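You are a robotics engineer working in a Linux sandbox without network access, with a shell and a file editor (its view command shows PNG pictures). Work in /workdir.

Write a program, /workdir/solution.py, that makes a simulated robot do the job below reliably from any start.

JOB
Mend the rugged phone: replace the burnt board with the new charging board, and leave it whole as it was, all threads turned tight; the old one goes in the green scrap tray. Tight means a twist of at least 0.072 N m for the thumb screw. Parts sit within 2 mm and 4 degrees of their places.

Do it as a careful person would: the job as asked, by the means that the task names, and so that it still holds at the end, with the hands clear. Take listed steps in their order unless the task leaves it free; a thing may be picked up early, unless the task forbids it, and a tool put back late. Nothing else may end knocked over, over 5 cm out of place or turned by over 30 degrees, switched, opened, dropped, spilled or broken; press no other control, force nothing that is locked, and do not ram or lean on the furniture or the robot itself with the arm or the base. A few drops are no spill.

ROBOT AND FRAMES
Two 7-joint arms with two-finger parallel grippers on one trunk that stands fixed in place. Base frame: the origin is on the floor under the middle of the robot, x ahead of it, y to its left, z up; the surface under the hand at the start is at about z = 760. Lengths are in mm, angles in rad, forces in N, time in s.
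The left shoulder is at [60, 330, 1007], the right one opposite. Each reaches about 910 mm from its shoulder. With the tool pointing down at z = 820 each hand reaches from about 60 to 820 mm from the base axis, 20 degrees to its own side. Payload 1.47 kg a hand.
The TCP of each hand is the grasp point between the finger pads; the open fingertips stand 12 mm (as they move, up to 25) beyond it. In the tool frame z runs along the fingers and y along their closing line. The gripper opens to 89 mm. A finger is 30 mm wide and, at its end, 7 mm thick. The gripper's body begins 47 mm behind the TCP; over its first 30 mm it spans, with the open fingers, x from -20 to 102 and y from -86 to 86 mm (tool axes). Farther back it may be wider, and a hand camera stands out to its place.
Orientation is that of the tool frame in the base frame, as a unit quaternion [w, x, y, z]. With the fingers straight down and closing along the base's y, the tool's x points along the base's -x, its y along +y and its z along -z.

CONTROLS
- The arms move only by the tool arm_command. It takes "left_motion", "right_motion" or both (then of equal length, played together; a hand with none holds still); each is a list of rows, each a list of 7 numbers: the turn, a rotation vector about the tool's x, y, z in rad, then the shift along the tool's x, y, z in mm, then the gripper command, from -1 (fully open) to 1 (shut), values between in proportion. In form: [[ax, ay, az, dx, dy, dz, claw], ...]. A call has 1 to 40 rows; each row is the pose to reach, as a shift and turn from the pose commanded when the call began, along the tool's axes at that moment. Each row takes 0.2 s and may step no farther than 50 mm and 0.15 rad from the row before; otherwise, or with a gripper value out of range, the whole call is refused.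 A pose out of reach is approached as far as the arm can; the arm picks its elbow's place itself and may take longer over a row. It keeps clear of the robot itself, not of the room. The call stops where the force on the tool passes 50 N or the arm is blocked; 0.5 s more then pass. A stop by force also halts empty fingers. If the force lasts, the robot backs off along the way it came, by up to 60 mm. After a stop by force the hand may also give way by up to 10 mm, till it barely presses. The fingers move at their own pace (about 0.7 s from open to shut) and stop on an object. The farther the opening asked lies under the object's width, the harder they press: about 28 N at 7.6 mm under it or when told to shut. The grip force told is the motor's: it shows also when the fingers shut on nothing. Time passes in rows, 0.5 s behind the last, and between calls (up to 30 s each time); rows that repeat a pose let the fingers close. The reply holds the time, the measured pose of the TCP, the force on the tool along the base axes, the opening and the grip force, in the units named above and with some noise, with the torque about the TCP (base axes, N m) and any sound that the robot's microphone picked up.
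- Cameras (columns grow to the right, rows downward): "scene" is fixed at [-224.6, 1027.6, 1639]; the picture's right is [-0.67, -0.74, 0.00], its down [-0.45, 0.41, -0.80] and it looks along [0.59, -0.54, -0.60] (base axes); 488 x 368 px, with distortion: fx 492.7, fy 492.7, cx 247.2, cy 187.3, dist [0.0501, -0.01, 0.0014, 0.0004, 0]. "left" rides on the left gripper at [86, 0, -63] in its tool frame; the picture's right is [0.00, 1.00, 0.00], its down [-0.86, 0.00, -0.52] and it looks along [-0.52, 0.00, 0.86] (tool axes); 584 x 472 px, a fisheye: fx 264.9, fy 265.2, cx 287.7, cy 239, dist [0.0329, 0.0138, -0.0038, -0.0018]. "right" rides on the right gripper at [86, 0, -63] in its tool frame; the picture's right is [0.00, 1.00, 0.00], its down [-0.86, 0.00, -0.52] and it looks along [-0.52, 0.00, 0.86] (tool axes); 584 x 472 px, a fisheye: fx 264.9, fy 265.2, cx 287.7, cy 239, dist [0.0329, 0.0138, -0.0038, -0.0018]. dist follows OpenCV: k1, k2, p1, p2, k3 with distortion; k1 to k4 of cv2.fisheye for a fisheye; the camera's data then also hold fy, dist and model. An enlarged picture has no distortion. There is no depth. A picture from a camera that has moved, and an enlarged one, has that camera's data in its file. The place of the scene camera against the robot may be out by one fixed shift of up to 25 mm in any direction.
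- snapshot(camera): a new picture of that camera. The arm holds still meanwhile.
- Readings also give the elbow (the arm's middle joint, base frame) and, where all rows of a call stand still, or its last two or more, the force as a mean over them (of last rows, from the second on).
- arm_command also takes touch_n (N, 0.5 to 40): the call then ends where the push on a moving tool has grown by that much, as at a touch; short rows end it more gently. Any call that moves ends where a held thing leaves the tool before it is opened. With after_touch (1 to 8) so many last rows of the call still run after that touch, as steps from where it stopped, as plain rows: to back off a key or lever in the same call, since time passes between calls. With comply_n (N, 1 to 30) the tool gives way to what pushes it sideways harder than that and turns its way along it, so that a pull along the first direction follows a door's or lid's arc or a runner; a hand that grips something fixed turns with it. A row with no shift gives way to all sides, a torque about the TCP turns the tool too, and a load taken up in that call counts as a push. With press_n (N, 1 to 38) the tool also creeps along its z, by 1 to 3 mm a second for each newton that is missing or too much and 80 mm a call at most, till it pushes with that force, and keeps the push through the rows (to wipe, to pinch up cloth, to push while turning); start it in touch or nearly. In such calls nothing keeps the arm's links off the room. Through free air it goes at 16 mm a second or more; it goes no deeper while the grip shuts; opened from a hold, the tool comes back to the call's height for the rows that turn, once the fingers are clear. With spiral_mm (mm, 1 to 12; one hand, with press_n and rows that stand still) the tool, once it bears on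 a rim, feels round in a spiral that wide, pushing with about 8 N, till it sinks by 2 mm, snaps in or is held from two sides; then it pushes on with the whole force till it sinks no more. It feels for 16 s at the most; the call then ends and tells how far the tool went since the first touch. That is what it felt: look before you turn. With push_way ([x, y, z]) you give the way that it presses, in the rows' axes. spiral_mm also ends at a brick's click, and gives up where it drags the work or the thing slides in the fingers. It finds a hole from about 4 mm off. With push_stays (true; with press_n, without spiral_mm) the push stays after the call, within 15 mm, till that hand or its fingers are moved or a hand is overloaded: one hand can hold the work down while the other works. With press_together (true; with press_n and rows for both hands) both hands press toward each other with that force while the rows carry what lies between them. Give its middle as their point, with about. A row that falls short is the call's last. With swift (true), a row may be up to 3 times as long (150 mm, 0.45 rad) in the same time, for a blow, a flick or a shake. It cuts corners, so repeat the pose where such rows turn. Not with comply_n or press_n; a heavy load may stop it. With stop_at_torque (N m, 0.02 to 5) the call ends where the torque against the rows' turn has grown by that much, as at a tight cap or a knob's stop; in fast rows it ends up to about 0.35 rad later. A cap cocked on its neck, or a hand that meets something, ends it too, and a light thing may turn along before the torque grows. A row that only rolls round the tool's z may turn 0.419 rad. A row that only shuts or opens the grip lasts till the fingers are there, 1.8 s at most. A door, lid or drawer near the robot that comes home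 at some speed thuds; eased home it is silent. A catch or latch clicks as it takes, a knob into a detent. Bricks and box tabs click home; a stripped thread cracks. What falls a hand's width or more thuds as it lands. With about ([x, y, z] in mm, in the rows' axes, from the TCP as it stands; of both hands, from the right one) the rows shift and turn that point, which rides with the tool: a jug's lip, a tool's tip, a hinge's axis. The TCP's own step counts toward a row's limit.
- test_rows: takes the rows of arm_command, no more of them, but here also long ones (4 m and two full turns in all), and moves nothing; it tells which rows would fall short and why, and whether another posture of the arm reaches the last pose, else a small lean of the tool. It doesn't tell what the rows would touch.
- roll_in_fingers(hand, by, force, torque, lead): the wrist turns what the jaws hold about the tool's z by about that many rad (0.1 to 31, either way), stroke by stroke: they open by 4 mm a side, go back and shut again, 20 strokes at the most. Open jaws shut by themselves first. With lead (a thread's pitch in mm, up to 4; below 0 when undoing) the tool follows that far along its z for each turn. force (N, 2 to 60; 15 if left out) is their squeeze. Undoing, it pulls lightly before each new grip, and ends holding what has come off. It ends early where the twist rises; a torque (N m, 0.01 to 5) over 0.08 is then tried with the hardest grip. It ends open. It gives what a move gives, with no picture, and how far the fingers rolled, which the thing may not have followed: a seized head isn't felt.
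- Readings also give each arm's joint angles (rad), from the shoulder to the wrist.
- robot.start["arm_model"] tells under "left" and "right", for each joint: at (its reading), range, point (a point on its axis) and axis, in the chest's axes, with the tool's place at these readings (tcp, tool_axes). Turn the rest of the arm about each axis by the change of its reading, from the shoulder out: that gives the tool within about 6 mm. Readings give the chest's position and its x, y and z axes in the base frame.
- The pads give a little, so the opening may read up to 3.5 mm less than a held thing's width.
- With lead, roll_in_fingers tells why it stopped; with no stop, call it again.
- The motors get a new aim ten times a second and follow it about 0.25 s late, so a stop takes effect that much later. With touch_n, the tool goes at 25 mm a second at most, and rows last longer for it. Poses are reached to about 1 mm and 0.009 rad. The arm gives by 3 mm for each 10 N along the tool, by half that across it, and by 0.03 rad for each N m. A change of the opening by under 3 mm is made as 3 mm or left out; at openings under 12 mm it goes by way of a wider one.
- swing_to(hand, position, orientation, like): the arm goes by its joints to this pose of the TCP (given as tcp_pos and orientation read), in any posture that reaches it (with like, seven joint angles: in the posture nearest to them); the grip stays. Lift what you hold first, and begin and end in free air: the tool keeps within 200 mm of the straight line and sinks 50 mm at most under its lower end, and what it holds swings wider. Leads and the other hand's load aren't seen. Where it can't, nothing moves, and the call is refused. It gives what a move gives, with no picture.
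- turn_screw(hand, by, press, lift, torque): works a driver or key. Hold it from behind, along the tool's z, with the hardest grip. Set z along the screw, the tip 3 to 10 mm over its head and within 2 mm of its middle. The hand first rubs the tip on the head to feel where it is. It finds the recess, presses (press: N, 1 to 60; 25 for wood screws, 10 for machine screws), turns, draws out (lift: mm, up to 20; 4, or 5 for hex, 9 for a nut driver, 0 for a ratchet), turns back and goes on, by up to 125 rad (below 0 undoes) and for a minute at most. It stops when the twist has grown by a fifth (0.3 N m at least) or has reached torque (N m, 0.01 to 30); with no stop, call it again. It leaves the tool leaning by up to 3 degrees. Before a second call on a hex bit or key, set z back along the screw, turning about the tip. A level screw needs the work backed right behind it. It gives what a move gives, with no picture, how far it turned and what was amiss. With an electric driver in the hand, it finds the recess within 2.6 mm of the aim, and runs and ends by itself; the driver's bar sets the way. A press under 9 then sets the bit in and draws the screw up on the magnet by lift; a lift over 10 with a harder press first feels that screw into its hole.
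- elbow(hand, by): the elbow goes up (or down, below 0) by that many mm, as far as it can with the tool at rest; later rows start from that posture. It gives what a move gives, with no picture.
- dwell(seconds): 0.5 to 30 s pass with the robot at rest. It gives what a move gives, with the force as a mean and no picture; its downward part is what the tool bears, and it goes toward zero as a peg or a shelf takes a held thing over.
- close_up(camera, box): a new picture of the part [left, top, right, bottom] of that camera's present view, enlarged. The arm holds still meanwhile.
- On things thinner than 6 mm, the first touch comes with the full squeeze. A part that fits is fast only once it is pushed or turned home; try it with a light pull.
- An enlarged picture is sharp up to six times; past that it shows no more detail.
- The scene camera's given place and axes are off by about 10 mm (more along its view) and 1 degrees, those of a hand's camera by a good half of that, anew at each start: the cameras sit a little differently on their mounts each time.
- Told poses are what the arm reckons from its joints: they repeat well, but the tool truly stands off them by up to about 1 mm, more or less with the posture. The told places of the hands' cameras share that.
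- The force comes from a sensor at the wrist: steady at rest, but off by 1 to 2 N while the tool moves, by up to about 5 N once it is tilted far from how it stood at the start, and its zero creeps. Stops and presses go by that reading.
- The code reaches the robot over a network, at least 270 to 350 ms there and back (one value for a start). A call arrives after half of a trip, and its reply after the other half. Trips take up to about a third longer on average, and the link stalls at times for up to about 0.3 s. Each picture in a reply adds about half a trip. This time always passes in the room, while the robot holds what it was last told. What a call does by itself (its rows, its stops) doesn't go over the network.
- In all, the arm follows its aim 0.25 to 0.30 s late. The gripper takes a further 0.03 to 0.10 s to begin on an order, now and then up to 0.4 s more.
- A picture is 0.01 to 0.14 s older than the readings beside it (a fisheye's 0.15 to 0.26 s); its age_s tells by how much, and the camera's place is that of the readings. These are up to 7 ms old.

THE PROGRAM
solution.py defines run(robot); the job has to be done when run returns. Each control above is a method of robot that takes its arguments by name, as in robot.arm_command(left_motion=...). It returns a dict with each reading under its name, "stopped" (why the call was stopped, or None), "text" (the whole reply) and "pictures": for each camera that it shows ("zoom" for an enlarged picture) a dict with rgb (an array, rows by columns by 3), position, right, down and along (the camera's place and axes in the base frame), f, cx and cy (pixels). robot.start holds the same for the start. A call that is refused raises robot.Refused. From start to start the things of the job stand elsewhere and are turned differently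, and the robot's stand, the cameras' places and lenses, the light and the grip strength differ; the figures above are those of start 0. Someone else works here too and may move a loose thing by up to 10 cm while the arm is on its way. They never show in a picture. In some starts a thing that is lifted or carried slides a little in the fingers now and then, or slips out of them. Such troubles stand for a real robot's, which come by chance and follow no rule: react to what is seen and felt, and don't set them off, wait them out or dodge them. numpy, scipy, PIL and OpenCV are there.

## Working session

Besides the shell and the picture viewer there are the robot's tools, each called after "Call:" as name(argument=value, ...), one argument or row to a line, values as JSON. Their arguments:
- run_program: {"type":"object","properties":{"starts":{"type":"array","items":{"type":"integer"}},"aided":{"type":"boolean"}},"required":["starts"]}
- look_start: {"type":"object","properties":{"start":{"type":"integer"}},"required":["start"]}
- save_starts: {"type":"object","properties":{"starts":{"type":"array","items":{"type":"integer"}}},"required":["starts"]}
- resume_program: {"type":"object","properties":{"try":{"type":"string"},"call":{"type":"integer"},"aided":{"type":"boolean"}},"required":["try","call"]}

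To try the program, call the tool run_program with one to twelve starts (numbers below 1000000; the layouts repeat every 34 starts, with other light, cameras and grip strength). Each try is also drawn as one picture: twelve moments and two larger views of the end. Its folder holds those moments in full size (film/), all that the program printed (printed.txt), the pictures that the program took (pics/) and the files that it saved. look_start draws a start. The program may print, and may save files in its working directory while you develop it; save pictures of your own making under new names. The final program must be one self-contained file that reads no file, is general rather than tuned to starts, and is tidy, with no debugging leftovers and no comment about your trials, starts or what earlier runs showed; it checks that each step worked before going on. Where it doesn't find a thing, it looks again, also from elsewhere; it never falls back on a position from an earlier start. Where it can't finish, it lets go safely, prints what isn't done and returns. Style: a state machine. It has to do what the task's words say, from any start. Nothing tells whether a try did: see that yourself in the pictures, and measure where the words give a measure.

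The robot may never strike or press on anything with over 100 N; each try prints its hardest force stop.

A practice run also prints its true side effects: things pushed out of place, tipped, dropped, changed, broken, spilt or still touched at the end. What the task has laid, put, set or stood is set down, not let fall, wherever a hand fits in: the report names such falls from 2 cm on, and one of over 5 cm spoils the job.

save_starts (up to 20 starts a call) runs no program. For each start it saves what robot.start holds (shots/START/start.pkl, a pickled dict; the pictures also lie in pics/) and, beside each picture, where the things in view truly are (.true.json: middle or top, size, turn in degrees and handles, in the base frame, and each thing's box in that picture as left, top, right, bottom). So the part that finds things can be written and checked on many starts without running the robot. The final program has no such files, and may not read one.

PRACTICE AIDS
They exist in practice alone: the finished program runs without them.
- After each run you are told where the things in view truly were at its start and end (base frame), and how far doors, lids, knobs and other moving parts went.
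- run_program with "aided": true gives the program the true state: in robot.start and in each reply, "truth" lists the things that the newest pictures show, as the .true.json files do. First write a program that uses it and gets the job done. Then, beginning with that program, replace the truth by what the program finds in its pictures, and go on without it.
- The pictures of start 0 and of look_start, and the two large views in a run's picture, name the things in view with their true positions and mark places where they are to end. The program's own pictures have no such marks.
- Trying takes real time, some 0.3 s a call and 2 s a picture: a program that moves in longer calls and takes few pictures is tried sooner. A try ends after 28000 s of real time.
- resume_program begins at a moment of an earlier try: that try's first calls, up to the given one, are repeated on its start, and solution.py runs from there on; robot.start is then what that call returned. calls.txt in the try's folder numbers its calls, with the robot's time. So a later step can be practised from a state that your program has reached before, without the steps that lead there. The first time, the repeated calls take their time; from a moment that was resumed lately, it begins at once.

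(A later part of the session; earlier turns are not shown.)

```bash
cd /workdir && cat src/60_job.py
```

```text
# ---------------------------------------------------------------- the job

class State(Enum):
    SURVEY = "finding the phone, the new board and the scrap tray"
    CALIBRATE = "calibrating the hand cameras"
    FETCH_BOARD = "fetching the new board"
    UNSCREW = "undoing the thumb screws"
    SHELL_OFF = "taking off the back shell"
    BATTERY_OUT = "taking out the battery"
    SPEAKER_OUT = "taking out the speaker"
    SCRAP_BOARD = "putting the burnt board in the scrap tray"
    BOARD_IN = "fitting the new board"
    SPEAKER_IN = "fitting the speaker"
    BATTERY_IN = "fitting the battery"
    SHELL_ON = "fitting the back shell"
    TIGHTEN = "tightening the thumb screws"
    DONE = "done"


ALL_ROUND = np.radians(np.arange(0, 360, 9))
NEARLY = np.radians(np.arange(-12, 13, 3))
OUTLOOKS = ((620, 20, 1100), (620, -170, 1100), (620, -360, 1100))
FROM_ABOVE = pointing_down(np.pi, 0.44)
CLEAR = PHONE_TOP + 75.0     # a TCP height at which empty fingers pass over everything low on the bench
ALONG_TABLE = -np.pi / 2

HEAD, AROUND_HEAD, ON_HEAD = 14.0, 23.0, 5.0    # a screw head's width, and the openings round it and on it
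PITCH, THREAD = 0.7, 29.7                       # mm a turn; rad from tight to free
LEAD = PITCH / (2 * np.pi)


class Repair:
    """The state machine. Each state is a method that returns the next state or raises a setback."""

    ATTEMPTS = 5

    def __init__(self, robot):
        self.robot = robot
        self.left, self.right = Hand(robot, "left"), Hand(robot, "right")
        self.phone = Part("phone", PHONE_PATTERN, 0.9, (105, 56), 35.0)
        self.shell = Part("back shell", SHELL_PATTERN, 1.5, (86, 38), 14.0, grip=(0, 16, -2.7), slack=14)
        self.battery = Part("battery", BATTERY_PATTERN, 1.0, (34, 27), 9.2, (4.1, 0, -2.0), (-3, 54, 7.2))
        self.speaker = Part("speaker", SPEAKER_PATTERN, 0.5, (30, 27), 12.0, (56, 0, -2.1), (0, 54, 4.8), lean=0.21)
        self.old_board, self.new_board = (
            Part(name, pattern, 0.6, (12, 24), 6.0, (56, 0, -8.2), (0, 48, 3.3), slack=7)
            for name, pattern in (("burnt board", OLD_BOARD_PATTERN), ("new board", NEW_BOARD_PATTERN)))
        self.parts = (self.shell, self.battery, self.speaker, self.old_board, self.new_board)
        self.tray = self.spare_tray = self.bench = None
        self.overviews, self.sightings = [], []
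        self.loose, self.tight = [], []
        self.phone_measured = False

    def run(self, state=State.SURVEY):
        setbacks = Counter()
        while state is not State.DONE:
            try:
                state = self.step(state)
            except (Setback, self.robot.Refused) as trouble:
                print(f"While {state.value}: {trouble}")
                setbacks[state] += 1
                if setbacks[state] == self.ATTEMPTS:
                    break
        self.withdraw()
        left_over = [later.value for later in list(State)[list(State).index(state):-1]]
        print("Not done: " + "; ".join(left_over) if left_over else "The phone is mended.")

    def step(self, state):
        for hand in (self.left, self.right):
            if hand.load:
                self.park(hand)
        return getattr(self, state.name.lower())()

    def withdraw(self):
        """Sets down whatever is held and takes both hands clear."""
        for hand in (self.left, self.right):
            for action in (self.park, self.retire):
                try:
                    if hand.load or action == self.retire:
                        action(hand)
                except (Setback, self.robot.Refused) as trouble:
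                    print(f"While withdrawing: {trouble}")

    # ------------------------------------------------------------ states

    def survey(self):
        hand = self.right
        self.retire(self.left)
        self.overviews, self.sightings = [], []
        hand.opening = 12.0
        for outlook in OUTLOOKS:
            hand.travel(hand.looking_from(np.array(outlook), FROM_ABOVE), CLEAR)
            view = hand.snapshot()
            self.overviews.append(view)
            for _, guess in search(view, SHELL_PATTERN, Pose((*outlook[:2], PHONE_TOP)), 260, ALL_ROUND, 3.0, keep=1):
                self.sight_shell(hand, guess, self.sightings)
            self.tray = self.tray or find_tray(view, outlook, 330)
        if not self.sightings or not self.tray:
            raise Setback("the phone or the scrap tray is not in sight")
        found = [search(view, SPARE_PATTERN, Pose((720, 100, TABLE + 17)), 300, ALL_ROUND, 2.0)[0]
                 for view in self.overviews[:2]]
        self.new_board.pose = max(found, key=lambda match: match[0])[1]
        self.shell.pose = self.sightings[-1][1].at_height(PHONE_TOP).level_frame()
        return State.CALIBRATE

    def calibrate(self):
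        """Works out how the cameras truly sit from several views of the shell."""
        hand, shell = self.right, self.shell
        inward = np.append(hand.shoulder[:2] - shell.pose.p[:2], 0)
        over = shell.pose.p + 20 * inward / np.linalg.norm(inward) + 85 * UP
        sightings = list(self.sightings)
        hand.opening = OPEN
        for yaw in (-1.57, 0.0):
            hand.travel(Pose(over, pointing_down(yaw)), CLEAR)
            self.sight_shell(hand, shell.pose, sightings)
        if len(sightings) < len(self.sightings) + 2:
            return State.SURVEY
        hand.mount, shell.pose, miss = solve_mount(sightings, SHELL_PATTERN, shell.pose, LEVEL)
        if miss > 0.45:
            hand.mount = Pose()
            return State.SURVEY
        self.phone.pose = shell.pose
        views = [View(view.picture, hand.mount, view.tool, view.width) for view in self.overviews]
        self.bench = Bench(views, self.phone.pose)
        self.retire(hand)

        hand, sightings = self.left, []
        bearing = np.arctan2(*(shell.pose.p - hand.shoulder)[1::-1])
        for lean in np.radians(np.arange(0, 70, 5)):
            axes = pointing_down(np.pi + bearing + 0.35, lean)
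            outlook = hand.looking_from(shell.pose.p - 280 * (axes @ hand.eye.R[:, 2]), axes)
            if hand.reaches(outlook, 15):
                break
        hand.go(Pose((380, 120, 1000), outlook.R), outlook)
        self.sight_shell(hand, shell.pose, sightings)
        if not sightings:
            self.retire(hand)
            return State.SURVEY
        hand.mount = solve_mount(sightings, SHELL_PATTERN, shell.pose, FIXED)[0]
        return State.FETCH_BOARD

    def fetch_board(self):
        """The spare tray is beyond the right hand's reach, so the left one brings the board over."""
        self.retire(self.right)
        self.pick(self.left, self.new_board)
        self.spare_tray = self.spare_tray or self.new_board.pose @ Pose((36, 0, 0))
        self.park(self.left)
        self.retire(self.left)
        return State.UNSCREW

    def unscrew(self):
        """The undone screws stay in the shell's holes and come off with it."""
        for x in SCREWS:
            if x not in self.loose:
                self.locate(self.right, self.shell)
                self.phone.pose = self.shell.pose.at_height(PHONE_TOP).level_frame()
                self.straddle_screw(x, 0.0)
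                undone = 0.0
                while undone < THREAD + 2:
                    undone -= self.stroke(x, undone, undone - THREAD - 2.9)[0]
                self.leave_screw()
                self.loose.append(x)
        return State.SHELL_OFF

    def shell_off(self):
        self.take_out(self.shell)
        return State.BATTERY_OUT

    def battery_out(self):
        self.take_out(self.battery)
        return State.SPEAKER_OUT

    def speaker_out(self):
        self.take_out(self.speaker)
        return State.SCRAP_BOARD

    def scrap_board(self):
        board = self.old_board
        board.pose = board.pose or self.phone.pose @ board.seat
        self.pick(self.right, board)
        self.look_at_tray(self.right)
        target = self.place_in_tray(self.right)
        self.carry_to(self.right, target)
        self.set_down(self.right, target)
        return State.BOARD_IN

    def board_in(self):
        self.put_in(self.new_board)
        return State.SPEAKER_IN

    def speaker_in(self):
        self.put_in(self.speaker)
        return State.BATTERY_IN

    def battery_in(self):
        self.put_in(self.battery)
        return State.SHELL_ON

    def shell_on(self):
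        self.put_in(self.shell)
        return State.TIGHTEN

    # ------------------------------------------------------------ screws

    def screw_grip(self, x, undone):
        """Where the TCP belongs on a screw that is undone by an angle."""
        return self.phone.pose((x, 0, tip_length(HEAD) + 2.2 + LEAD * np.clip(undone, 0, THREAD)))

    def straddle_screw(self, x, undone):
        hand = self.right
        hand.opening = AROUND_HEAD
        grip = Pose(self.screw_grip(x, undone), pointing_down(self.phone.pose.yaw))
        hand.travel(grip.moved(22 * UP), grip.p[2] + 22)
        if hand.move(grip, pace=4, touch_n=4):
            hand.rise(40)
            raise Setback("the fingers met something over a screw")

    def stroke(self, x, undone, angle, **options):
        """Winds the wrist back and turns a screw by up to an angle (above 0 does it up).

        Returns how far it turned and whether something stopped it.
        """
        hand, way = self.right, np.sign(angle)
        hand.roll(hand.roll_left(-way), regrip=AROUND_HEAD)
        grip = Pose(self.screw_grip(x, undone), pointing_down(hand.heading(hand.pose, hand.wrist)))
        error = grip.inv() @ hand.pose
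        if np.linalg.norm(error.p) > 0.6 or error.angle > 0.012:
            hand.move(grip, pace=5)
        angle, before = way * min(abs(angle), abs(hand.roll_left(way))), hand.heading(hand.pose, hand.wrist)
        stopped = hand.roll(angle, LEAD * angle, regrip=ON_HEAD, **options)
        if abs(hand.width - HEAD) > 2.5:
            self.leave_screw()
            raise Setback("the fingers missed a screw")
        return before - hand.heading(hand.pose, hand.wrist), bool(stopped)

    def leave_screw(self):
        self.right.grip(AROUND_HEAD)
        self.right.rise(24)

    # ------------------------------------------------------------ the phone's parts

    def take_out(self, part):
        part.pose = part.pose or self.phone.pose @ part.seat
        self.pick(self.right, part)
        self.park(self.right)

    def put_in(self, part):
        if not self.phone_measured:
            self.measure_phone()
        self.pick(self.right, part)
        self.phone_measured = False
        self.insert(part)
        if part is not self.shell:
            self.measure_phone()
        self.locate(self.right, part)
        error = (self.phone.pose @ part.seat).inv() @ part.pose
        if np.linalg.norm(error.p[:2]) > 1.4 or abs(error.p[2]) > 1.0 or error.angle * max(part.size) > 1.5:
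            raise Setback(f"the {part.name} does not sit in its place")

    def insert(self, part):
        """Lowers the held part into its place, feeling round if it lands on a rim."""
        hand, seat = self.right, self.phone.pose @ part.seat
        self.carry(hand, seat)
        for nudge in ((0, 0), (0, 0), (0.7, 0), (-0.7, 0), (0, 0.7), (0, -0.7)):
            self.remeasure_hold(hand)
            target = seat @ Pose((*nudge, 0)) @ hand.hold.inv()
            hand.move(target.moved(8 * UP), pace=6, touch_n=4)
            hand.settle(target.moved(7 * UP))
            if not hand.sink(11, touch=5):
                break
            if hand.pose.p[2] < target.p[2] + 1.1:
                return self.release(hand)
            hand.rise(8, pace=4)
        hand.rise(25, pace=4)
        raise Setback(f"the {part.name} does not go in")

    def measure_phone(self):
        """Measures the open phone by its main board and its two brass posts."""
        hand, phone = self.right, self.phone
        hand.opening = max(hand.opening, 55)
        for back in (0, 120, 220):
            if back:
                hand.go(self.over_phone(back))
                phone.pose = self.hunt(hand, phone, back) or phone.pose
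                phone.pose = phone.pose.at_height(PHONE_TOP).level_frame()
            hand.travel(self.over_phone(0), CLEAR - 10)
            views = [hand.close_up(phone.pose((x, 0, -5)), radius) for x, radius in ((-64, 32), (77, 14))]
            pose, agreement = fit(views, PHONE_PATTERN, phone.pose, LEVEL, (3, 2, 1.2, 0.6))
            if agreement > 0.7:
                phone.pose, self.phone_measured = pose, True
                return
        raise Setback("the phone is not in sight")

    def over_phone(self, extra):
        return self.within_reach(self.right, self.phone.pose @ Pose((20, 0, 68 + extra), pointing_down(0)))

    # ------------------------------------------------------------ the scrap tray

    def look_at_tray(self, hand):
        """Measures the tray afresh from above."""
        bearing = np.arctan2(*(self.tray.p - hand.shoulder)[1::-1])
        axes = pointing_down(np.pi + bearing / 2, 0.45)
        for height, reach in ((165, 40), (290, 150)):
            outlook = self.within_reach(hand, hand.looking_from(self.tray.at_height(TABLE + height).p, axes))
            hand.travel(outlook, PHONE_TOP + 40, pace=30)
            tray = find_tray(hand.snapshot(), self.tray.p, reach)
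            if tray:
                self.tray = tray
                return
        raise Setback("the scrap tray is not in sight")

    def place_in_tray(self, hand):
        """A tool pose that lays the held board on the tray's floor with the fingers clear of the walls."""
        half = hand.width / 2
        fingers = np.array([(x, side * (half + out), tip_length(hand.width) - up)
                            for x in (-15, 15) for side in (-1, 1) for out, up in ((11, 0), (15, 24))])
        board = hand.hold(raised(rectangle(-12, 12, -24, 24), -6))
        options = []
        for lean in np.radians(np.arange(0, 41, 4)):
            for yaw in np.radians(np.arange(90, 271, 10)):
                axes = pointing_down(yaw, lean)
                points = np.vstack([fingers, board]) @ axes.T @ self.tray.R
                low, high = points.min(0), points.max(0)
                spare = TRAY_ROOM - (high - low)[:2] / 2
                inward = (hand.shoulder - self.tray.p) @ self.tray.R
                middle = np.clip(inward[:2], -1, 1) * np.maximum(spare - 14, 0) - (low + high)[:2] / 2
                target = Pose(self.tray((*middle, TRAY_FLOOR - TRAY_RIM - low[2])), axes)
                if spare.min() > 5 and hand.reaches(target.moved(45 * UP), 10):
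                    options.append((lean + 0.15 * abs(yaw - np.pi) - 0.02 * min(spare.min(), 14), target))
        return min(options, key=lambda option: option[0], default=(0, None))[1]

    # ------------------------------------------------------------ seeing

    def sight_shell(self, hand, guess, sightings):
        view = hand.close_up(guess.p, 95)
        pose = self.match([view], self.shell, guess, 30, np.r_[NEARLY, NEARLY + np.pi], FREE)
        if pose and abs(pose.p[2] - PHONE_TOP) < 25 and pose.tilt < 0.08:
            sightings.append((view, pose))

    def match(self, views, part, frame, reach, turns, doubt):
        """The part's pose near a frame as the views show it, or None."""
        guesses = search(views[0], part.pattern, frame, reach, turns, part.grain, keep=2)
        fits = [fit(views, part.pattern, guess, doubt, part.grain * np.array([2, 1.3, 0.8, 0.5]))
                for likeness, guess in guesses if likeness > max(0.45, 0.85 * guesses[0][0])]
        pose, agreement = max(fits, key=lambda result: result[1], default=(None, 0))
        return pose if agreement > 0.7 else None

    def measure(self, hand, part, expected, doubt=FREE, reach=8.0):
        view = hand.close_up(expected.p, part.pattern.radius + reach)
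        return self.match([view], part, expected, reach, NEARLY, doubt)

    def hunt(self, hand, part, reach):
        """Looks round the place where a part was last seen, from where the hand is."""
        frame = Pose(part.pose.p if part is self.phone else (*part.pose.p[:2], TABLE + part.height + 8))
        view = hand.close_up(frame.p, reach + part.pattern.radius)
        others = [other.pose.p for other in self.parts if other is not part and other.pose]
        for _, guess in search(view, part.pattern, frame, reach, ALL_ROUND, max(2 * part.grain, reach / 130), keep=4):
            if part.size[0] < 20 and any(np.linalg.norm(guess.p - other) < 15 for other in others):
                continue
            view = hand.close_up(guess.p, part.pattern.radius + 12)
            pose = self.match([view], part, guess, 12, np.r_[NEARLY, NEARLY + np.pi], FREE)
            if pose and pose.tilt < 0.6:
                return pose
        return None

    def locate(self, hand, part):
        """Takes the hand over a part and measures it. If it is gone, searches from farther and farther off."""
        for back in (0, 110, 210, None):
            if back is None:
                self.search_bench(hand, part)
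            elif back:
                hand.go(self.backed_off(hand, part, back))
                pose = self.hunt(hand, part, back + 20)
                if not pose:
                    continue
                part.pose = pose
            hand.opening = self.opening_for(hand, part)
            hand.travel(self.backed_off(hand, part, 0), CLEAR - 15)
            pose = self.measure(hand, part, part.pose) or self.hunt(hand, part, 45)
            if pose:
                part.pose = pose
                return
        raise Setback(f"the {part.name} is not in sight")

    def search_bench(self, hand, part):
        """Searches for a part with the right hand's camera from each outlook over the bench."""
        self.retire(self.left)
        last = part.pose
        for outlook in OUTLOOKS:
            self.right.travel(self.right.looking_from(np.array(outlook), FROM_ABOVE), CLEAR)
            for ahead in (-70, 130):
                part.pose = Pose((outlook[0] + ahead, outlook[1] + (120 if outlook[1] > 0 else 0), last.p[2]))
                part.pose = self.hunt(self.right, part, 170)
                if part.pose:
                    if hand is self.left:
                        self.retire(self.right)
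                    return
        part.pose = last
        raise Setback(f"the {part.name} is nowhere in sight")

    # ------------------------------------------------------------ handling

    def retire(self, hand):
        """Takes a hand up and back to its own side."""
        rest = Pose((320, 400 * hand.sign, 1040), pointing_down(hand.sign * np.pi / 2))
        if np.linalg.norm(hand.pose.p - rest.p) < 10:
            return
        if hand.pose.p[2] < CLEAR:
            hand.rise(CLEAR - hand.pose.p[2], pace=40)
        hand.opening = hand.opening if hand.load else OPEN
        hand.go(Pose((min(hand.pose.p[0], 380), hand.pose.p[1], 1000), hand.pose.R), rest)

    def grasp_of(self, hand, part):
        """The tool's pose for taking a part where it lies."""
        lying = part.pose
        if lying.tilt < 0.1 or abs(lying.tilt - part.rest.tilt) < 0.1:
            lying = lying.level_frame() @ Pose(R=part.rest.R if lying.tilt > 0.1 else None)
        if hand is self.right:
            return lying @ part.grasp()
        if (lying.p - hand.shoulder) @ lying.R[:, 1] < 0:
            lying = lying @ Pose(R=rot("z", np.pi))
        for lean in np.radians(np.arange(0, 50, 2.5)):
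            grasp = lying @ part.side_grasp(lean)
            if hand.reaches(grasp, 12) and hand.reaches(grasp.moved(55 * UP), 12):
                break
        return grasp

    def opening_for(self, hand, part):
        return part.width + part.slack if hand is self.right else 2 * part.size[0] + 12

    def backed_off(self, hand, part, extra):
        """A pose over a part's grasp from which the camera sees it."""
        return self.within_reach(hand, self.grasp_of(hand, part).moved(52 * UP).nudged([0, 0, -extra, 0, 0, 0]))

    def within_reach(self, hand, pose):
        for _ in range(40):
            if hand.reaches(pose):
                break
            pose = pose.moved(0.01 * (hand.shoulder - pose.p) * (1, 1, 0))
        return pose

    def pick(self, hand, part):
        """Finds a part, takes it and lifts it a little."""
        self.locate(hand, part)
        grasp = self.grasp_of(hand, part)
        width = part.width if hand is self.right else 2 * part.size[0]
        hand.go(grasp.moved(36 * UP))
        if not hand.move(grasp.moved(5 * UP), pace=8, touch_n=6):
            hand.move(grasp, pace=1.5, touch_n=4)
        if hand.pose.p[2] > grasp.p[2] + 2.5:
            hand.rise(40)
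            raise Setback(f"the fingers met something over the {part.name}")
        hand.grip(width - 12)
        if abs(hand.width - width) > 2.5:
            hand.grip(self.opening_for(hand, part))
            hand.rise(40)
            raise Setback(f"the fingers missed the {part.name}")
        hand.load, hand.hold = part, hand.pose.inv() @ part.pose
        hand.rise(12, pace=3)

    def known_things(self, but=None):
        things = [(part.pose, part.size) for part in (self.phone, *self.parts) if part.pose and part is not but]
        return things + [(pose, size) for pose, size in ((self.tray, (65, 50)), (self.spare_tray, (75, 50))) if pose]

    def carry(self, hand, goal):
        self.carry_to(hand, goal @ hand.hold.inv())

    def carry_to(self, hand, target):
        """Carries the held part low over the bench till the tool stands above a target."""
        part = hand.load
        ceiling = PHONE_TOP + (22 if hand is self.left else 8)
        if self.bench.crosses_clutter(hand.pose.p, target.p, part.pattern.radius + 25, self.known_things()):
            ceiling = PHONE_TOP + 45
        height = ceiling + part.height - (target.R @ hand.hold.p)[2]
        hand.travel(target.at_height(height), height, pace=30)

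    def remeasure_hold(self, hand):
        """Looks at how the part now sits in the fingers."""
        pose = self.measure(hand, hand.load, hand.pose @ hand.hold, HELD, reach=10)
        if pose:
            hand.hold = hand.pose.inv() @ pose
        return pose

    def parking_place(self, hand, part):
        """A bare place on the table where the part, held as it is, can be set down and taken again."""
        room = (max(part.size[1], part.width / 2 + part.slack / 2 + 14) + 6, max(part.size[0], 26) + 8)
        near = self.phone.pose.p if hand is self.right else (self.phone.pose.p + hand.pose.p) / 2
        for place in self.bench.spots(room, self.known_things(part), near):
            for yaw in (ALONG_TABLE, ALONG_TABLE - 0.5):
                goal = Pose.level(*place, yaw) @ part.rest
                if hand.reaches((goal @ hand.hold.inv()).moved(60 * UP), 12) and self.right.reaches(
                        (goal @ part.grasp()).moved(60 * UP), 25):
                    return goal
        raise Setback(f"there is no bare place for the {part.name}")

    def park(self, hand):
        part = hand.load
        goal = self.parking_place(hand, part)
        self.carry(hand, goal)
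        self.remeasure_hold(hand)
        self.set_down(hand, goal @ hand.hold.inv())

    def set_down(self, hand, target):
        """Lowers the held part onto the surface at a tool pose and lets go."""
        touched = hand.move(target.moved(8 * UP), pace=8, touch_n=4)
        hand.check_load()
        if not (touched or hand.sink(16, touch=3, pace=1.5)) or hand.pose.p[2] > target.p[2] + 9:
            self.bench.rule_out(hand.pose(hand.hold.p))
            hand.rise(40)
            raise Setback(f"there is no level footing for the {hand.load.name}")
        self.release(hand)

    def release(self, hand):
        part, hand.load = hand.load, None
        part.pose = hand.pose @ hand.hold
        hand.grip(self.opening_for(hand, part))
        hand.rise(52, pace=15)
```

View /workdir/start0/pics/000_scene.png

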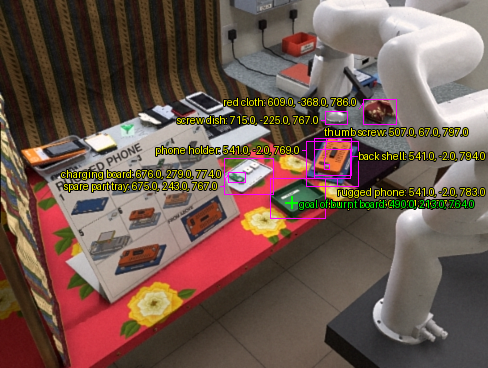

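```bash
cd /workdir && ls runs runs/011_start0 | head -80; sed -n 1,400p runs/011_start0/log.txt | cut -c1-210 | sed -n 1,60p
```

```text
runs:
003_start0
004_start0
005_start0
006_start0
007_start0
008_start0
009_start0
009_start17
009_start2
009_start21
010_start0
010_start21
011_start0

runs/011_start0:
calls.txt
film
film.png
log.txt
p035.pkl
p064.pkl
p091.pkl
p116.pkl
p124.pkl
p125.pkl
p126.pkl
p133.pkl
pics
printed.txt
solution.py
state_062_UNSCREW.pkl
state_089_UNSCREW.pkl
state_110_SHELL_OFF.pkl
state_114_SHELL_OFF.pkl
state_122_SHELL_OFF.pkl
state_136_SHELL_OFF.pkl
  #34 t84 r 10r[ -0.     0.    -0.   217.32 242.27 200.1   -0.24]  -> [561.5, -183.6, 840.9] F[0.0, 0.3, 0.1] Mz 0.00 w54.8/0 j7 -0.71  
      TRUE phone holder [541.0, -2.0, 769.0] -64.0 0
      TRUE rugged phone [541.0, -2.0, 783.0] -64.0 0
      TRUE charging board [561.0, -182.0, 763.0] -90.0 0
      TRUE back shell [541.0, -2.0, 794.0] -64.0 0
      TRUE thumb screw [507.0, 67.0, 797.0] -64.0 0
      TRUE thumb screw [575.0, -71.0, 797.0] -64.0 0
      TRUE screw dish [715.0, -225.0, 767.0] -90.0 0
      TRUE scrap tray [490.0, 213.0, 772.0] -95.0 0
      TRUE rugged phone leaflet [631.0, 590.0, 893.0] -85.0 0
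      TRUE battery charger [840.0, -490.0, 787.0] -93.0 0
  #35 close_up [224, 180, 342, 298]
      fit [ 561.54 -181.95  765.25] yaw -89.35 tilt 1.66 0.93
      fit [ 561.54 -181.95  765.25] yaw -89.36 tilt 1.66 0.93
depth 1.5 [ 561.54 -181.95  786.95]
  #36 t86 r 1r[-0.    0.   -0.01  1.72  0.1  43.95 -0.24]  -> [561.7, -181.0, 796.8] F[-0.1, -0.4, 0.1] Mz 0.00 w54.8/0 j7 -0.68  
  #37 t88 r 5r[ 0.    0.    0.   -0.94 -0.2   9.85 -0.24] {'touch_n': 4} -> [561.2, -183.1, 787.2] F[-0.1, 0.0, 0.3] Mz 0.00 w54.8/0 j7 -0.67  
  #38 t89 r 1r[ 0.    0.    0.    1.15  0.35  0.25 -0.24]  -> [561.7, -181.7, 787.6] F[-0.1, 0.0, 0.3] Mz 0.00 w54.8/0 j7 -0.68  
  #39 t90 r 1r[0.   0.   0.   0.   0.   0.   0.19]  -> [562.2, -181.0, 790.4] F[-1.0, 0.0, 5.6] Mz -0.01 w35.9/0 j7 -0.68  
      TRUE charging board [560.0, -182.0, 763.0] -90.0 0
  #40 t92 r 1r[ 0.    0.    0.    0.    0.    0.   -0.24]  -> [562.0, -181.1, 790.5] F[-0.1, 0.0, 0.0] Mz -0.01 w54.8/0 j7 -0.68  
      TRUE charging board [561.0, -182.0, 763.0] -90.0 0
  #41 t93 r 1r[  0.     0.     0.     0.06  -0.06 -10.    -0.24]  -> [561.8, -181.4, 797.0] F[0.0, 0.1, 0.1] Mz -0.01 w54.8/0 j7 -0.68  
depth 2.5 [ 561.54 -181.95  785.95]
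  #42 t95 r 1r[-0.01 -0.01  0.   -0.55 -0.26  1.05 -0.24]  -> [561.5, -180.5, 795.7] F[0.0, 0.0, 0.0] Mz -0.01 w54.8/0 j7 -0.67  
  #43 t97 r 5r[ 0.    0.    0.   -1.43  0.01  9.75 -0.24] {'touch_n': 4} -> [561.5, -182.0, 786.4] F[0.1, 0.1, 0.0] Mz 0.00 w54.8/0 j7 -0.67  
  #44 t98 r 1r[ 0.    0.    0.    0.05  0.04  0.45 -0.24]  -> [561.4, -182.2, 785.5] F[-0.1, 0.0, 0.1] Mz 0.00 w54.8/0 j7 -0.67  
  #45 t100 r 1r[0.   0.   0.   0.   0.   0.   0.19]  -> [561.4, -182.1, 785.6] F[0.1, 0.1, 0.4] Mz 0.00 w48.1/28 j7 -0.67  
      TRUE charging board [561.0, -181.0, 763.0] -90.0 0
  #46 t101 r 1r[ 0.    0.    0.    0.    0.    0.   -0.24]  -> [561.4, -182.1, 785.6] F[0.1, 0.0, 0.1] Mz 0.00 w54.8/0 j7 -0.67  
  #47 t102 r 1r[  0.     0.     0.    -0.01   0.01 -10.    -0.24]  -> [561.5, -182.2, 795.5] F[-0.1, 0.1, -0.1] Mz -0.01 w54.8/0 j7 -0.68  
depth 3.3 [ 561.54 -181.95  785.15]
  #48 t103 r 1r[ 0.    0.    0.    0.25  0.04  0.35 -0.24]  -> [561.6, -182.3, 795.6] F[-0.1, 0.1, 0.1] Mz -0.01 w54.8/0 j7 -0.68  
  #49 t106 r 6r[ 0.    0.    0.    0.37 -0.07 10.45 -0.24] {'touch_n': 4} -> [561.7, -181.9, 784.3] F[-0.1, 0.0, 0.1] Mz 0.00 w54.8/0 j7 -0.67  
  #50 t107 r 1r[-0.01  0.    0.   -0.05 -0.17 -0.85 -0.24]  -> [561.4, -181.9, 785.8] F[-0.1, 0.1, 0.2] Mz -0.01 w54.8/0 j7 -0.67  
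  #51 t108 r 1r[0.   0.   0.   0.   0.   0.   0.19]  -> [561.4, -181.9, 785.7] F[-0.1, 0.1, 0.2] Mz 0.00 w48.1/28 j7 -0.67  
      TRUE charging board [561.0, -181.0, 763.0] -89.0 0
  #52 t109 r 1r[ 0.    0.    0.    0.    0.    0.   -0.24]  -> [561.4, -182.0, 785.7] F[-0.1, 0.0, 0.2] Mz -0.01 w54.8/0 j7 -0.67  
  #53 t110 r 1r[  0.     0.     0.    -0.01   0.01 -10.    -0.24]  -> [561.4, -182.3, 795.3] F[-0.1, -0.2, 0.1] Mz -0.01 w54.8/0 j7 -0.67  
depth 4.2 [ 561.54 -181.95  784.25]
  #54 t112 r 1r[ 0.    0.    0.    0.35  0.14  1.05 -0.24]  -> [562.0, -181.1, 795.2] F[-0.2, 0.1, 0.1] Mz 0.00 w54.8/0 j7 -0.67  
  #55 t114 r 6r[ 0.    0.    0.   -0.83 -0.49 10.95 -0.24] {'touch_n': 4} -> [561.2, -182.1, 783.3] F[0.1, 0.1, 0.2] Mz 0.00 w54.8/0 j7 -0.67  
  #56 t115 r 1r[-0.   -0.    0.    0.15  0.33 -0.95 -0.24]  -> [561.0, -182.1, 784.8] F[-0.2, 0.1, 0.0] Mz 0.00 w54.8/0 j7 -0.66  
  #57 t116 r 1r[0.   0.   0.   0.   0.   0.   0.19]  -> [561.1, -182.2, 784.7] F[-0.2, -0.1, 0.1] Mz 0.00 w48.1/28 j7 -0.66  
      TRUE charging board [561.0, -182.0, 763.0] -89.0 0
  #58 t118 r 1r[ 0.    0.    0.    0.    0.    0.   -0.24]  -> [561.1, -182.1, 784.7] F[-0.1, 0.0, 0.0] Mz 0.00 w54.8/0 j7 -0.66  
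  #59 t119 r 1r[  0.     0.     0.    -0.01   0.04 -10.    -0.24]  -> [561.0, -182.3, 794.7] F[-0.2, 0.0, 0.2] Mz 0.00 w54.8/0 j7 -0.67  
  #60 t120 r 1r[ 0.    0.    0.    0.36  0.5   9.55 -0.24]  -> [561.8, -181.5, 785.1] F[-0.1, -0.1, 0.3] Mz -0.01 w55.1/0 j7 -0.67  
  #61 t122 r 7r[ 0.    0.    0.   -0.03  0.03  8.   -0.24] {'touch_n': 3} -> [562.1, -181.6, 782.4] F[-0.6, 0.0, 0.9] Mz -0.02 w54.8/0 j7 -0.67 stopped in row 6 (right hand): F was asked; the commanded pose now
  #62 t124 r 3r[  0.     0.     0.     0.14  -0.14 -50.    -0.24]  -> [561.6, -181.7, 832.2] F[0.0, 0.0, 0.1] Mz -0.01 w54.8/0 j7 -0.71  
STATE UNSCREW after call 62
  #63 t126 r 6r[ -0.    -0.01  -0.44 180.26 -18.16 -41.73   0.32]  -> [541.7, -1.9, 873.5] F[0.1, 0.0, 0.1] Mz -0.01 w30.0/0 j7 -0.89  
      TRUE spare part tray [675.0, 243.0, 767.0] -82.0 0
  #64 close_up [132, 51, 435, 355]
      fit [541.62  -1.95 794.73] yaw -64.11 tilt 0.46 1.00
      fit [541.62  -1.95 794.72] yaw -64.12 tilt 0.47 1.00
  #65 t129 r 2r[-0.    0.   -0.01 77.13 -0.4  28.62  0.48]  -> [508.6, 66.7, 844.8] F[-0.1, 0.0, 0.2] Mz -0.01 w23.2/0 j7 -0.77  
  #66 t132 r 6r[ 0.   -0.    0.    0.82 -0.36 22.3   0.48] {'touch_n': 4} -> [507.1, 67.4, 822.7] F[-0.3, 0.0, 0.0] Mz 0.00 w23.2/0 j7 -0.76  
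  #67 t134 r 10r[0.   0.   3.48 0.   0.   0.   0.48]  -> [507.4, 68.1, 822.7] F[-0.2, -0.1, -0.2] Mz 0.00 w23.2/0 j7 2.71  
  #68 t136 r 1r[ 0.    0.   -0.    0.84 -0.51  0.2   0.48]  -> [508.2, 67.4, 822.7] F[-0.1, 0.0, 0.1] Mz 0.00 w23.2/0 j7 2.70  
```

```bash
cd /workdir && sed -n 60,200p runs/011_start0/log.txt | cut -c1-230 | grep -v "spare part\|leaflet\|charger\|dish" | sed -n 1,125p
```

```text
  #68 t136 r 1r[ 0.    0.   -0.    0.84 -0.51  0.2   0.48]  -> [508.2, 67.4, 822.7] F[-0.1, 0.0, 0.1] Mz 0.00 w23.2/0 j7 2.70  
  #69 t140 r 15r[ 0.    0.   -5.42  0.    0.   -0.6   0.89]  -> [507.6, 66.9, 823.2] F[-0.7, 0.2, 0.0] Mz 0.00 w14.3/24 j7 -2.60  
      TRUE thumb screw [507.0, 67.0, 798.0] -114.0 0
  #70 t144 r 14r[0.   0.   5.32 0.   0.   0.   0.48]  -> [508.1, 66.9, 822.5] F[-0.3, 0.0, 0.1] Mz 0.00 w22.7/0 j7 2.61  
  #71 t145 r 1r[ 0.    0.   -0.   -0.44  0.01 -0.6   0.48]  -> [507.4, 67.9, 823.9] F[-0.2, 0.1, 0.1] Mz 0.00 w22.7/0 j7 2.61  
  #72 t149 r 14r[ 0.    0.   -5.33  0.    0.   -0.59  0.89]  -> [507.7, 68.1, 824.5] F[-0.4, -0.7, 0.2] Mz 0.01 w14.0/26 j7 -2.60  
      TRUE thumb screw [507.0, 67.0, 798.0] -168.0 0
      TRUE thumb screw [574.0, -71.0, 797.0] -64.0 0
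  #73 t153 r 14r[0.   0.   5.32 0.   0.   0.   0.48]  -> [508.1, 67.8, 824.8] F[-0.3, 0.0, 0.1] Mz -0.01 w23.2/0 j7 2.60  
  #74 t154 r 1r[-0.   -0.   -0.    0.43  0.21  1.1   0.48]  -> [507.3, 66.9, 823.5] F[-0.5, -0.1, 0.1] Mz 0.00 w23.2/0 j7 2.60  
  #75 t158 r 14r[ 0.    0.   -5.32  0.    0.   -0.59  0.89]  -> [507.7, 66.9, 824.1] F[-0.5, -0.3, 0.0] Mz 0.01 w14.3/24 j7 -2.60  
      TRUE thumb screw [508.0, 67.0, 799.0] 136.0 0
      TRUE thumb screw [575.0, -72.0, 797.0] -64.0 0
  #76 t162 r 14r[0.   0.   5.32 0.   0.   0.   0.48]  -> [507.2, 67.4, 824.1] F[-0.2, -0.2, 0.1] Mz 0.00 w22.7/0 j7 2.61  
  #77 t163 r 1r[ 0.   -0.    0.    0.25 -0.77 -0.19  0.48]  -> [508.7, 66.7, 824.1] F[-0.3, 0.0, 0.1] Mz 0.00 w22.7/0 j7 2.61  
  #78 t167 r 14r[ 0.    0.   -5.33  0.    0.   -0.59  0.89]  -> [508.0, 66.9, 824.5] F[-0.4, -0.5, 0.1] Mz 0.01 w14.0/26 j7 -2.61  
      TRUE thumb screw [508.0, 67.0, 799.0] 81.0 0
  #79 t172 r 14r[0.   0.   5.33 0.   0.   0.   0.48]  -> [507.7, 67.3, 825.3] F[-0.3, 0.0, 0.3] Mz 0.01 w23.2/0 j7 2.61  
  #80 t176 r 15r[ 0.    0.   -5.33  0.    0.   -0.59  0.89]  -> [508.0, 66.8, 825.0] F[-0.3, -0.1, 0.2] Mz 0.01 w14.3/24 j7 -2.62  
      TRUE thumb screw [508.0, 67.0, 800.0] 26.0 0
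      TRUE thumb screw [575.0, -71.0, 797.0] -64.0 0
  #81 t180 r 15r[0.   0.   5.34 0.   0.   0.   0.48]  -> [508.6, 66.4, 825.6] F[-0.1, -0.1, 0.1] Mz 0.00 w23.2/0 j7 2.62  
  #82 t181 r 1r[-0.    0.    0.   -1.03  0.38  0.12  0.48]  -> [507.5, 67.7, 824.7] F[0.0, 0.1, 0.1] Mz 0.00 w23.2/0 j7 2.62  
  #83 t185 r 15r[ 0.    0.   -5.34  0.    0.   -0.59  0.89]  -> [507.4, 68.3, 826.1] F[0.5, -0.1, 0.4] Mz 0.00 w14.0/25 j7 -2.61  
      TRUE thumb screw [507.0, 68.0, 800.0] -29.0 0
      TRUE thumb screw [574.0, -71.0, 797.0] -64.0 0
  #84 t187 r 1r[0.   0.   0.   0.   0.   0.   0.48]  -> [507.4, 68.3, 826.1] F[-0.2, 0.1, 0.2] Mz -0.01 w23.2/0 j7 -2.61  
  #85 t188 r 2r[  0.     0.     0.    -0.08   0.07 -24.     0.48]  -> [507.5, 68.2, 850.0] F[-0.3, 0.0, 0.2] Mz 0.00 w23.2/0 j7 -2.61  
  #86 t193 r 21r[ 0.01 -0.01  2.93 -0.01  0.01 -2.33  0.32]  -> [507.8, 68.2, 852.3] F[-0.3, 0.1, 0.2] Mz 0.00 w30.0/0 j7 0.27  
  #87 t198 r 21r[ 0.01 -0.01  2.93 -0.01  0.01 -2.33  0.32]  -> [508.4, 66.9, 855.2] F[0.0, 0.1, 0.4] Mz 0.00 w30.0/0 j7 3.06  
  #88 t200 r 21r[ -0.     0.01  -2.09  32.66 -31.3  -11.99   0.32]  -> [507.8, 65.9, 855.2] F[-0.2, 0.0, 0.2] Mz 0.00 w30.0/0 j7 3.07  
  #89 t203 r 13r[-0.    0.   -1.81  7.87 31.76 -8.25  0.32]  -> [474.7, 67.5, 863.1] F[-0.4, 0.1, 0.2] Mz 0.00 w30.0/0 j7 1.40  
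SETBACK Setback the right hand did not get there (out of reach)
STATE UNSCREW after call 89
  #90 t207 r 15r[ -0.01  -0.    -2.06  69.68  66.48 -12.72   0.32]  -> [542.3, -1.7, 875.0] F[-0.3, 0.1, 0.2] Mz -0.01 w30.0/0 j7 -0.78  
  #91 close_up [131, 52, 432, 353]
      fit [541.19  -1.6  794.46] yaw -64.30 tilt 0.47 1.00
      fit [541.19  -1.6  794.46] yaw -64.30 tilt 0.47 1.00
  #92 t209 r 2r[  0.     0.     0.   -76.35  -1.33  30.67   0.48]  -> [573.4, -70.7, 844.6] F[-0.5, 0.5, 0.3] Mz 0.00 w23.2/0 j7 -0.88  
  #93 t211 r 6r[ 0.   -0.    0.   -0.78  0.84 22.1   0.48] {'touch_n': 4} -> [575.4, -71.9, 822.2] F[-0.2, 0.0, 0.2] Mz 0.00 w23.2/0 j7 -0.88  
  #94 t214 r 10r[0.   0.   3.6  0.   0.   0.   0.48]  -> [575.3, -71.5, 822.5] F[-0.3, 0.1, 0.1] Mz 0.00 w23.2/0 j7 2.63  
  #95 t215 r 1r[ 0.01 -0.    0.   -0.5   0.73  0.    0.48]  -> [574.5, -71.4, 822.7] F[-0.4, 0.1, 0.4] Mz 0.00 w23.2/0 j7 2.64  
  #96 t220 r 15r[ 0.    0.   -5.36  0.    0.   -0.6   0.89]  -> [574.9, -71.8, 823.2] F[-0.9, 0.0, 0.3] Mz 0.00 w14.3/24 j7 -2.62  
      TRUE thumb screw [507.0, 67.0, 800.0] -29.0 0
      TRUE thumb screw [575.0, -71.0, 798.0] -117.0 0
  #97 t224 r 15r[0.   0.   5.34 0.   0.   0.   0.48]  -> [574.8, -71.4, 822.6] F[-0.4, -0.3, 0.3] Mz -0.01 w22.7/0 j7 2.62  
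  #98 t225 r 1r[ 0.   -0.    0.   -0.42  0.22 -0.5   0.48]  -> [574.2, -71.0, 823.8] F[-0.4, -0.1, 0.3] Mz -0.01 w22.7/0 j7 2.62  
  #99 t229 r 15r[ 0.    0.   -5.34  0.    0.   -0.6   0.89]  -> [574.7, -70.9, 824.5] F[-0.5, -0.1, 0.4] Mz 0.00 w14.3/25 j7 -2.62  
      TRUE thumb screw [507.0, 68.0, 800.0] -29.0 0
      TRUE thumb screw [574.0, -71.0, 798.0] -172.0 0
  #100 t233 r 15r[0.   0.   5.34 0.   0.   0.   0.48]  -> [574.8, -71.2, 824.3] F[-0.4, -0.2, 0.1] Mz -0.01 w22.7/0 j7 2.62  
  #101 t235 r 1r[-0.   -0.   -0.   -0.22  0.22  0.61  0.48]  -> [574.5, -71.0, 824.3] F[-0.2, -0.1, 0.2] Mz 0.00 w22.7/0 j7 2.61  
  #102 t238 r 14r[ 0.    0.   -5.33  0.    0.   -0.59  0.89]  -> [574.6, -70.9, 824.7] F[0.5, -0.6, 0.3] Mz 0.01 w14.3/26 j7 -2.61  
      TRUE thumb screw [574.0, -71.0, 799.0] 134.0 0
  #103 t243 r 15r[0.   0.   5.33 0.   0.   0.   0.48]  -> [574.3, -71.1, 824.7] F[-0.2, -0.3, 0.2] Mz -0.01 w23.2/0 j7 2.62  
  #104 t247 r 15r[ 0.    0.   -5.34  0.    0.   -0.6   0.89]  -> [574.7, -70.7, 825.3] F[0.3, -0.5, 0.2] Mz 0.01 w14.3/24 j7 -2.62  
      TRUE thumb screw [574.0, -71.0, 799.0] 80.0 0
  #105 t251 r 15r[0.   0.   5.34 0.   0.   0.   0.48]  -> [574.6, -70.9, 824.9] F[-0.3, -0.1, 0.3] Mz 0.00 w22.7/0 j7 2.62  
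      TRUE thumb screw [574.0, -71.0, 799.0] 79.0 0
  #106 t255 r 15r[ 0.    0.   -5.34  0.    0.   -0.6   0.89]  -> [574.5, -70.9, 825.8] F[-0.2, 0.0, 0.3] Mz -0.01 w14.0/25 j7 -2.63  
      TRUE thumb screw [574.0, -71.0, 800.0] 26.0 0
  #107 t259 r 15r[0.   0.   5.35 0.   0.   0.   0.48]  -> [574.2, -71.1, 825.2] F[-0.4, 0.1, 0.3] Mz 0.00 w23.2/0 j7 2.63  
  #108 t263 r 15r[ 0.    0.   -5.35  0.    0.   -0.6   0.89]  -> [573.9, -71.1, 825.9] F[-0.2, 0.0, 0.5] Mz 0.00 w14.3/24 j7 -2.63  
      TRUE thumb screw [574.0, -71.0, 801.0] -28.0 0
  #109 t265 r 1r[0.   0.   0.   0.   0.   0.   0.48]  -> [574.1, -70.9, 826.2] F[-0.5, 0.1, 0.3] Mz 0.00 w22.7/0 j7 -2.62  
      TRUE thumb screw [574.0, -71.0, 800.0] -27.0 0
  #110 t266 r 2r[  0.     0.     0.    -0.02   0.05 -24.     0.48]  -> [574.0, -70.0, 850.5] F[-0.4, -0.2, 0.4] Mz -0.01 w22.7/0 j7 -2.63  
STATE SHELL_OFF after call 110
  #111 t272 r 21r[-0.   -0.01  2.93  0.    0.01 -2.1   0.32]  -> [574.2, -70.9, 852.5] F[-0.4, -0.1, 0.3] Mz 0.00 w30.0/0 j7 0.27  
  #112 t277 r 21r[-0.   -0.01  2.93  0.    0.01 -2.1   0.32]  -> [574.4, -70.7, 854.5] F[0.0, -0.3, 0.5] Mz -0.01 w30.0/0 j7 3.07  
  #113 t278 r 21r[  0.     0.01  -2.05 -23.85  33.86 -10.78   0.32]  -> [574.3, -72.0, 855.3] F[-0.6, 0.1, 0.3] Mz 0.00 w30.0/0 j7 3.06  
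  #114 t282 r 15r[  0.     0.    -2.05 -15.97 -30.54  -8.91   0.32]  -> [607.1, -82.9, 863.2] F[-0.7, 0.3, 0.4] Mz -0.01 w30.0/0 j7 1.17  
SETBACK Setback the right hand did not get there (out of reach)
STATE SHELL_OFF after call 114
  #115 t287 r 17r[ -0.01  -0.    -2.32 -87.13 -58.18 -10.23   0.32]  -> [540.4, -1.2, 874.4] F[-0.8, 0.2, 0.3] Mz 0.00 w30.0/0 j7 -0.83  
  #116 close_up [133, 54, 433, 355]
      fit [540.83  -1.52 794.55] yaw -64.09 tilt 0.45 1.00
      fit [540.83  -1.52 794.55] yaw -64.09 tilt 0.45 1.00
  #117 t288 r 1r[ 0.   -0.   -0.   -0.51  0.19 15.85  0.32]  -> [541.1, -1.6, 859.2] F[-0.4, 0.2, 0.4] Mz 0.00 w30.0/0 j7 -0.83  
  #118 t291 r 4r[-0.    0.    0.    0.22 -0.16 31.65  0.32] {'touch_n': 6} -> [541.3, -2.0, 827.1] F[-0.4, 0.0, 0.5] Mz 0.00 w30.0/0 j7 -0.81  
  #119 t292 r 4r[-0.    0.   -0.01  0.65 -0.2   4.55  0.32] {'touch_n': 4} -> [541.2, -1.6, 822.6] F[-0.2, 0.0, 0.5] Mz 0.00 w30.0/0 j7 -0.81  
  #120 t294 r 1r[0.   0.   0.   0.   0.   0.   0.91]  -> [541.1, -1.6, 822.5] F[-0.3, 0.0, 0.6] Mz 0.00 w15.9/28 j7 -0.81  
      TRUE back shell [541.0, -1.0, 794.0] -64.0 0
  #121 t296 r 5r[  0.     0.     0.     0.01   0.05 -12.     0.91]  -> [540.6, -1.6, 835.4] F[-0.5, -0.1, 0.4] Mz 0.00 w11.1/3 j7 -0.81  
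      TRUE back shell [541.0, -2.0, 794.0] -64.0 0
      TRUE thumb screw [576.0, -71.0, 800.0] -31.0 26
  #122 t297 r 13r[  -0.      0.01    0.45 -263.91 -181.18  -47.47    0.91]  -> [540.4, -1.2, 837.2] F[-0.5, -0.1, 0.4] Mz 0.00 w4.1/0 j7 -0.81 stopped in row 1 (right hand): the held thing left the tool; the commanded pose is now 
      TRUE thumb screw [576.0, -70.0, 800.0] -31.0 26
SETBACK Setback the back shell slipped out of the fingers
STATE SHELL_OFF after call 122
  #123 t298 r 2r[  0.    -0.     0.     0.21   0.02 -52.05   0.32]  -> [540.3, -1.1, 889.2] F[-0.6, 0.1, 0.4] Mz 0.00 w30.0/0 j7 -0.84  
  #124 close_up [131, 53, 432, 354]
      fit [534.9    7.7  824.03] yaw -71.83 tilt 12.09 0.29
      fit [544.35  -5.93 786.6 ] yaw -65.23 tilt 17.08 0.44
  #125 close_up [106, 0, 456, 350]
  #126 close_up [146, 59, 420, 333]
      fit [538.74   6.11 808.13] yaw -65.34 tilt 11.86 0.35
      fit [537.78   5.51 794.64] yaw -64.24 tilt 0.49 0.92
  #127 t302 r 1r[ 0.01 -0.    0.01  7.    0.46 30.57  0.32]  -> [537.9, 5.5, 858.3] F[-0.4, 0.0, 0.4] Mz 0.01 w30.0/0 j7 -0.81  
  #128 t304 r 4r[-0.    0.   -0.    0.18 -0.03 30.66  0.32] {'touch_n': 6} -> [537.2, 6.3, 827.5] F[-0.3, 0.0, 0.6] Mz 0.00 w30.0/0 j7 -0.79  
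  #129 t305 r 4r[-0.    0.   -0.   -0.95  0.2   4.86  0.32] {'touch_n': 4} -> [537.8, 4.6, 822.7] F[-0.5, 0.0, 0.3] Mz 0.00 w30.0/0 j7 -0.80  
  #130 t307 r 1r[0.   0.   0.   0.   0.   0.   0.91]  -> [537.7, 4.7, 822.7] F[-0.5, 0.0, 0.3] Mz 0.00 w15.9/28 j7 -0.80  
      TRUE thumb screw [577.0, -70.0, 800.0] -31.0 26
  #131 t309 r 5r[  0.     0.     0.     0.05  -0.01 -12.     0.91]  -> [538.1, 4.5, 835.0] F[-0.5, 0.0, -2.7] Mz 0.00 w15.9/28 j7 -0.81  
      TRUE rugged phone [542.0, -2.0, 792.0] -64.0 0
      TRUE back shell [541.0, -2.0, 806.0] -64.0 0
      TRUE thumb screw [508.0, 68.0, 809.0] -29.0 0
      TRUE thumb screw [575.0, -71.0, 809.0] -28.0 0
  #132 t313 r 13r[  -0.      0.01    0.45 -271.31 -181.42  -48.18    0.91]  -> [493.5, -319.1, 881.7] F[-0.6, 0.4, -2.4] Mz -0.01 w15.9/29 j7 -0.81  
      TRUE rugged phone [494.0, -325.0, 838.0] -90.0 1
      TRUE back shell [493.0, -325.0, 853.0] -90.0 1
      TRUE thumb screw [494.0, -249.0, 857.0] -55.0 1
      TRUE thumb screw [494.0, -403.0, 855.0] -54.0 1
      TRUE battery clip [872.0, -492.0, 813.0] None None
  #133 close_up [79, 16, 487, 424]
      TRUE rugged phone [494.0, -326.0, 838.0] -90.0 1
      TRUE back shell [494.0, -326.0, 853.0] -90.0 1
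      fit [ 493.67 -325.29  853.43] yaw -89.96 tilt 0.19 0.60
      fit [ 493.67 -325.3   853.43] yaw -89.96 tilt 0.18 0.60
  #134 t317 r 9r[ 0.   -0.    0.   -0.95 -0.47 71.64  0.91] {'touch_n': 4} -> [493.1, -318.6, 811.5] F[-0.4, 0.1, 0.0] Mz 0.00 w15.9/28 j7 -0.75  
      TRUE rugged phone [493.0, -325.0, 771.0] -90.0 0
      TRUE back shell [493.0, -325.0, 783.0] -90.0 0
      TRUE thumb screw [493.0, -248.0, 788.0] -55.0 0
      TRUE thumb screw [493.0, -402.0, 788.0] -53.0 0
  #135 t318 r 11r[ 0.    0.    0.   -0.14  0.05 16.    0.91] {'touch_n': 3} -> [493.2, -318.3, 811.4] F[-0.4, 0.0, 0.0] Mz 0.00 w15.9/28 j7 -0.75 stopped in row 3 (right hand): F was asked; the commanded pose now lies on the row's
```

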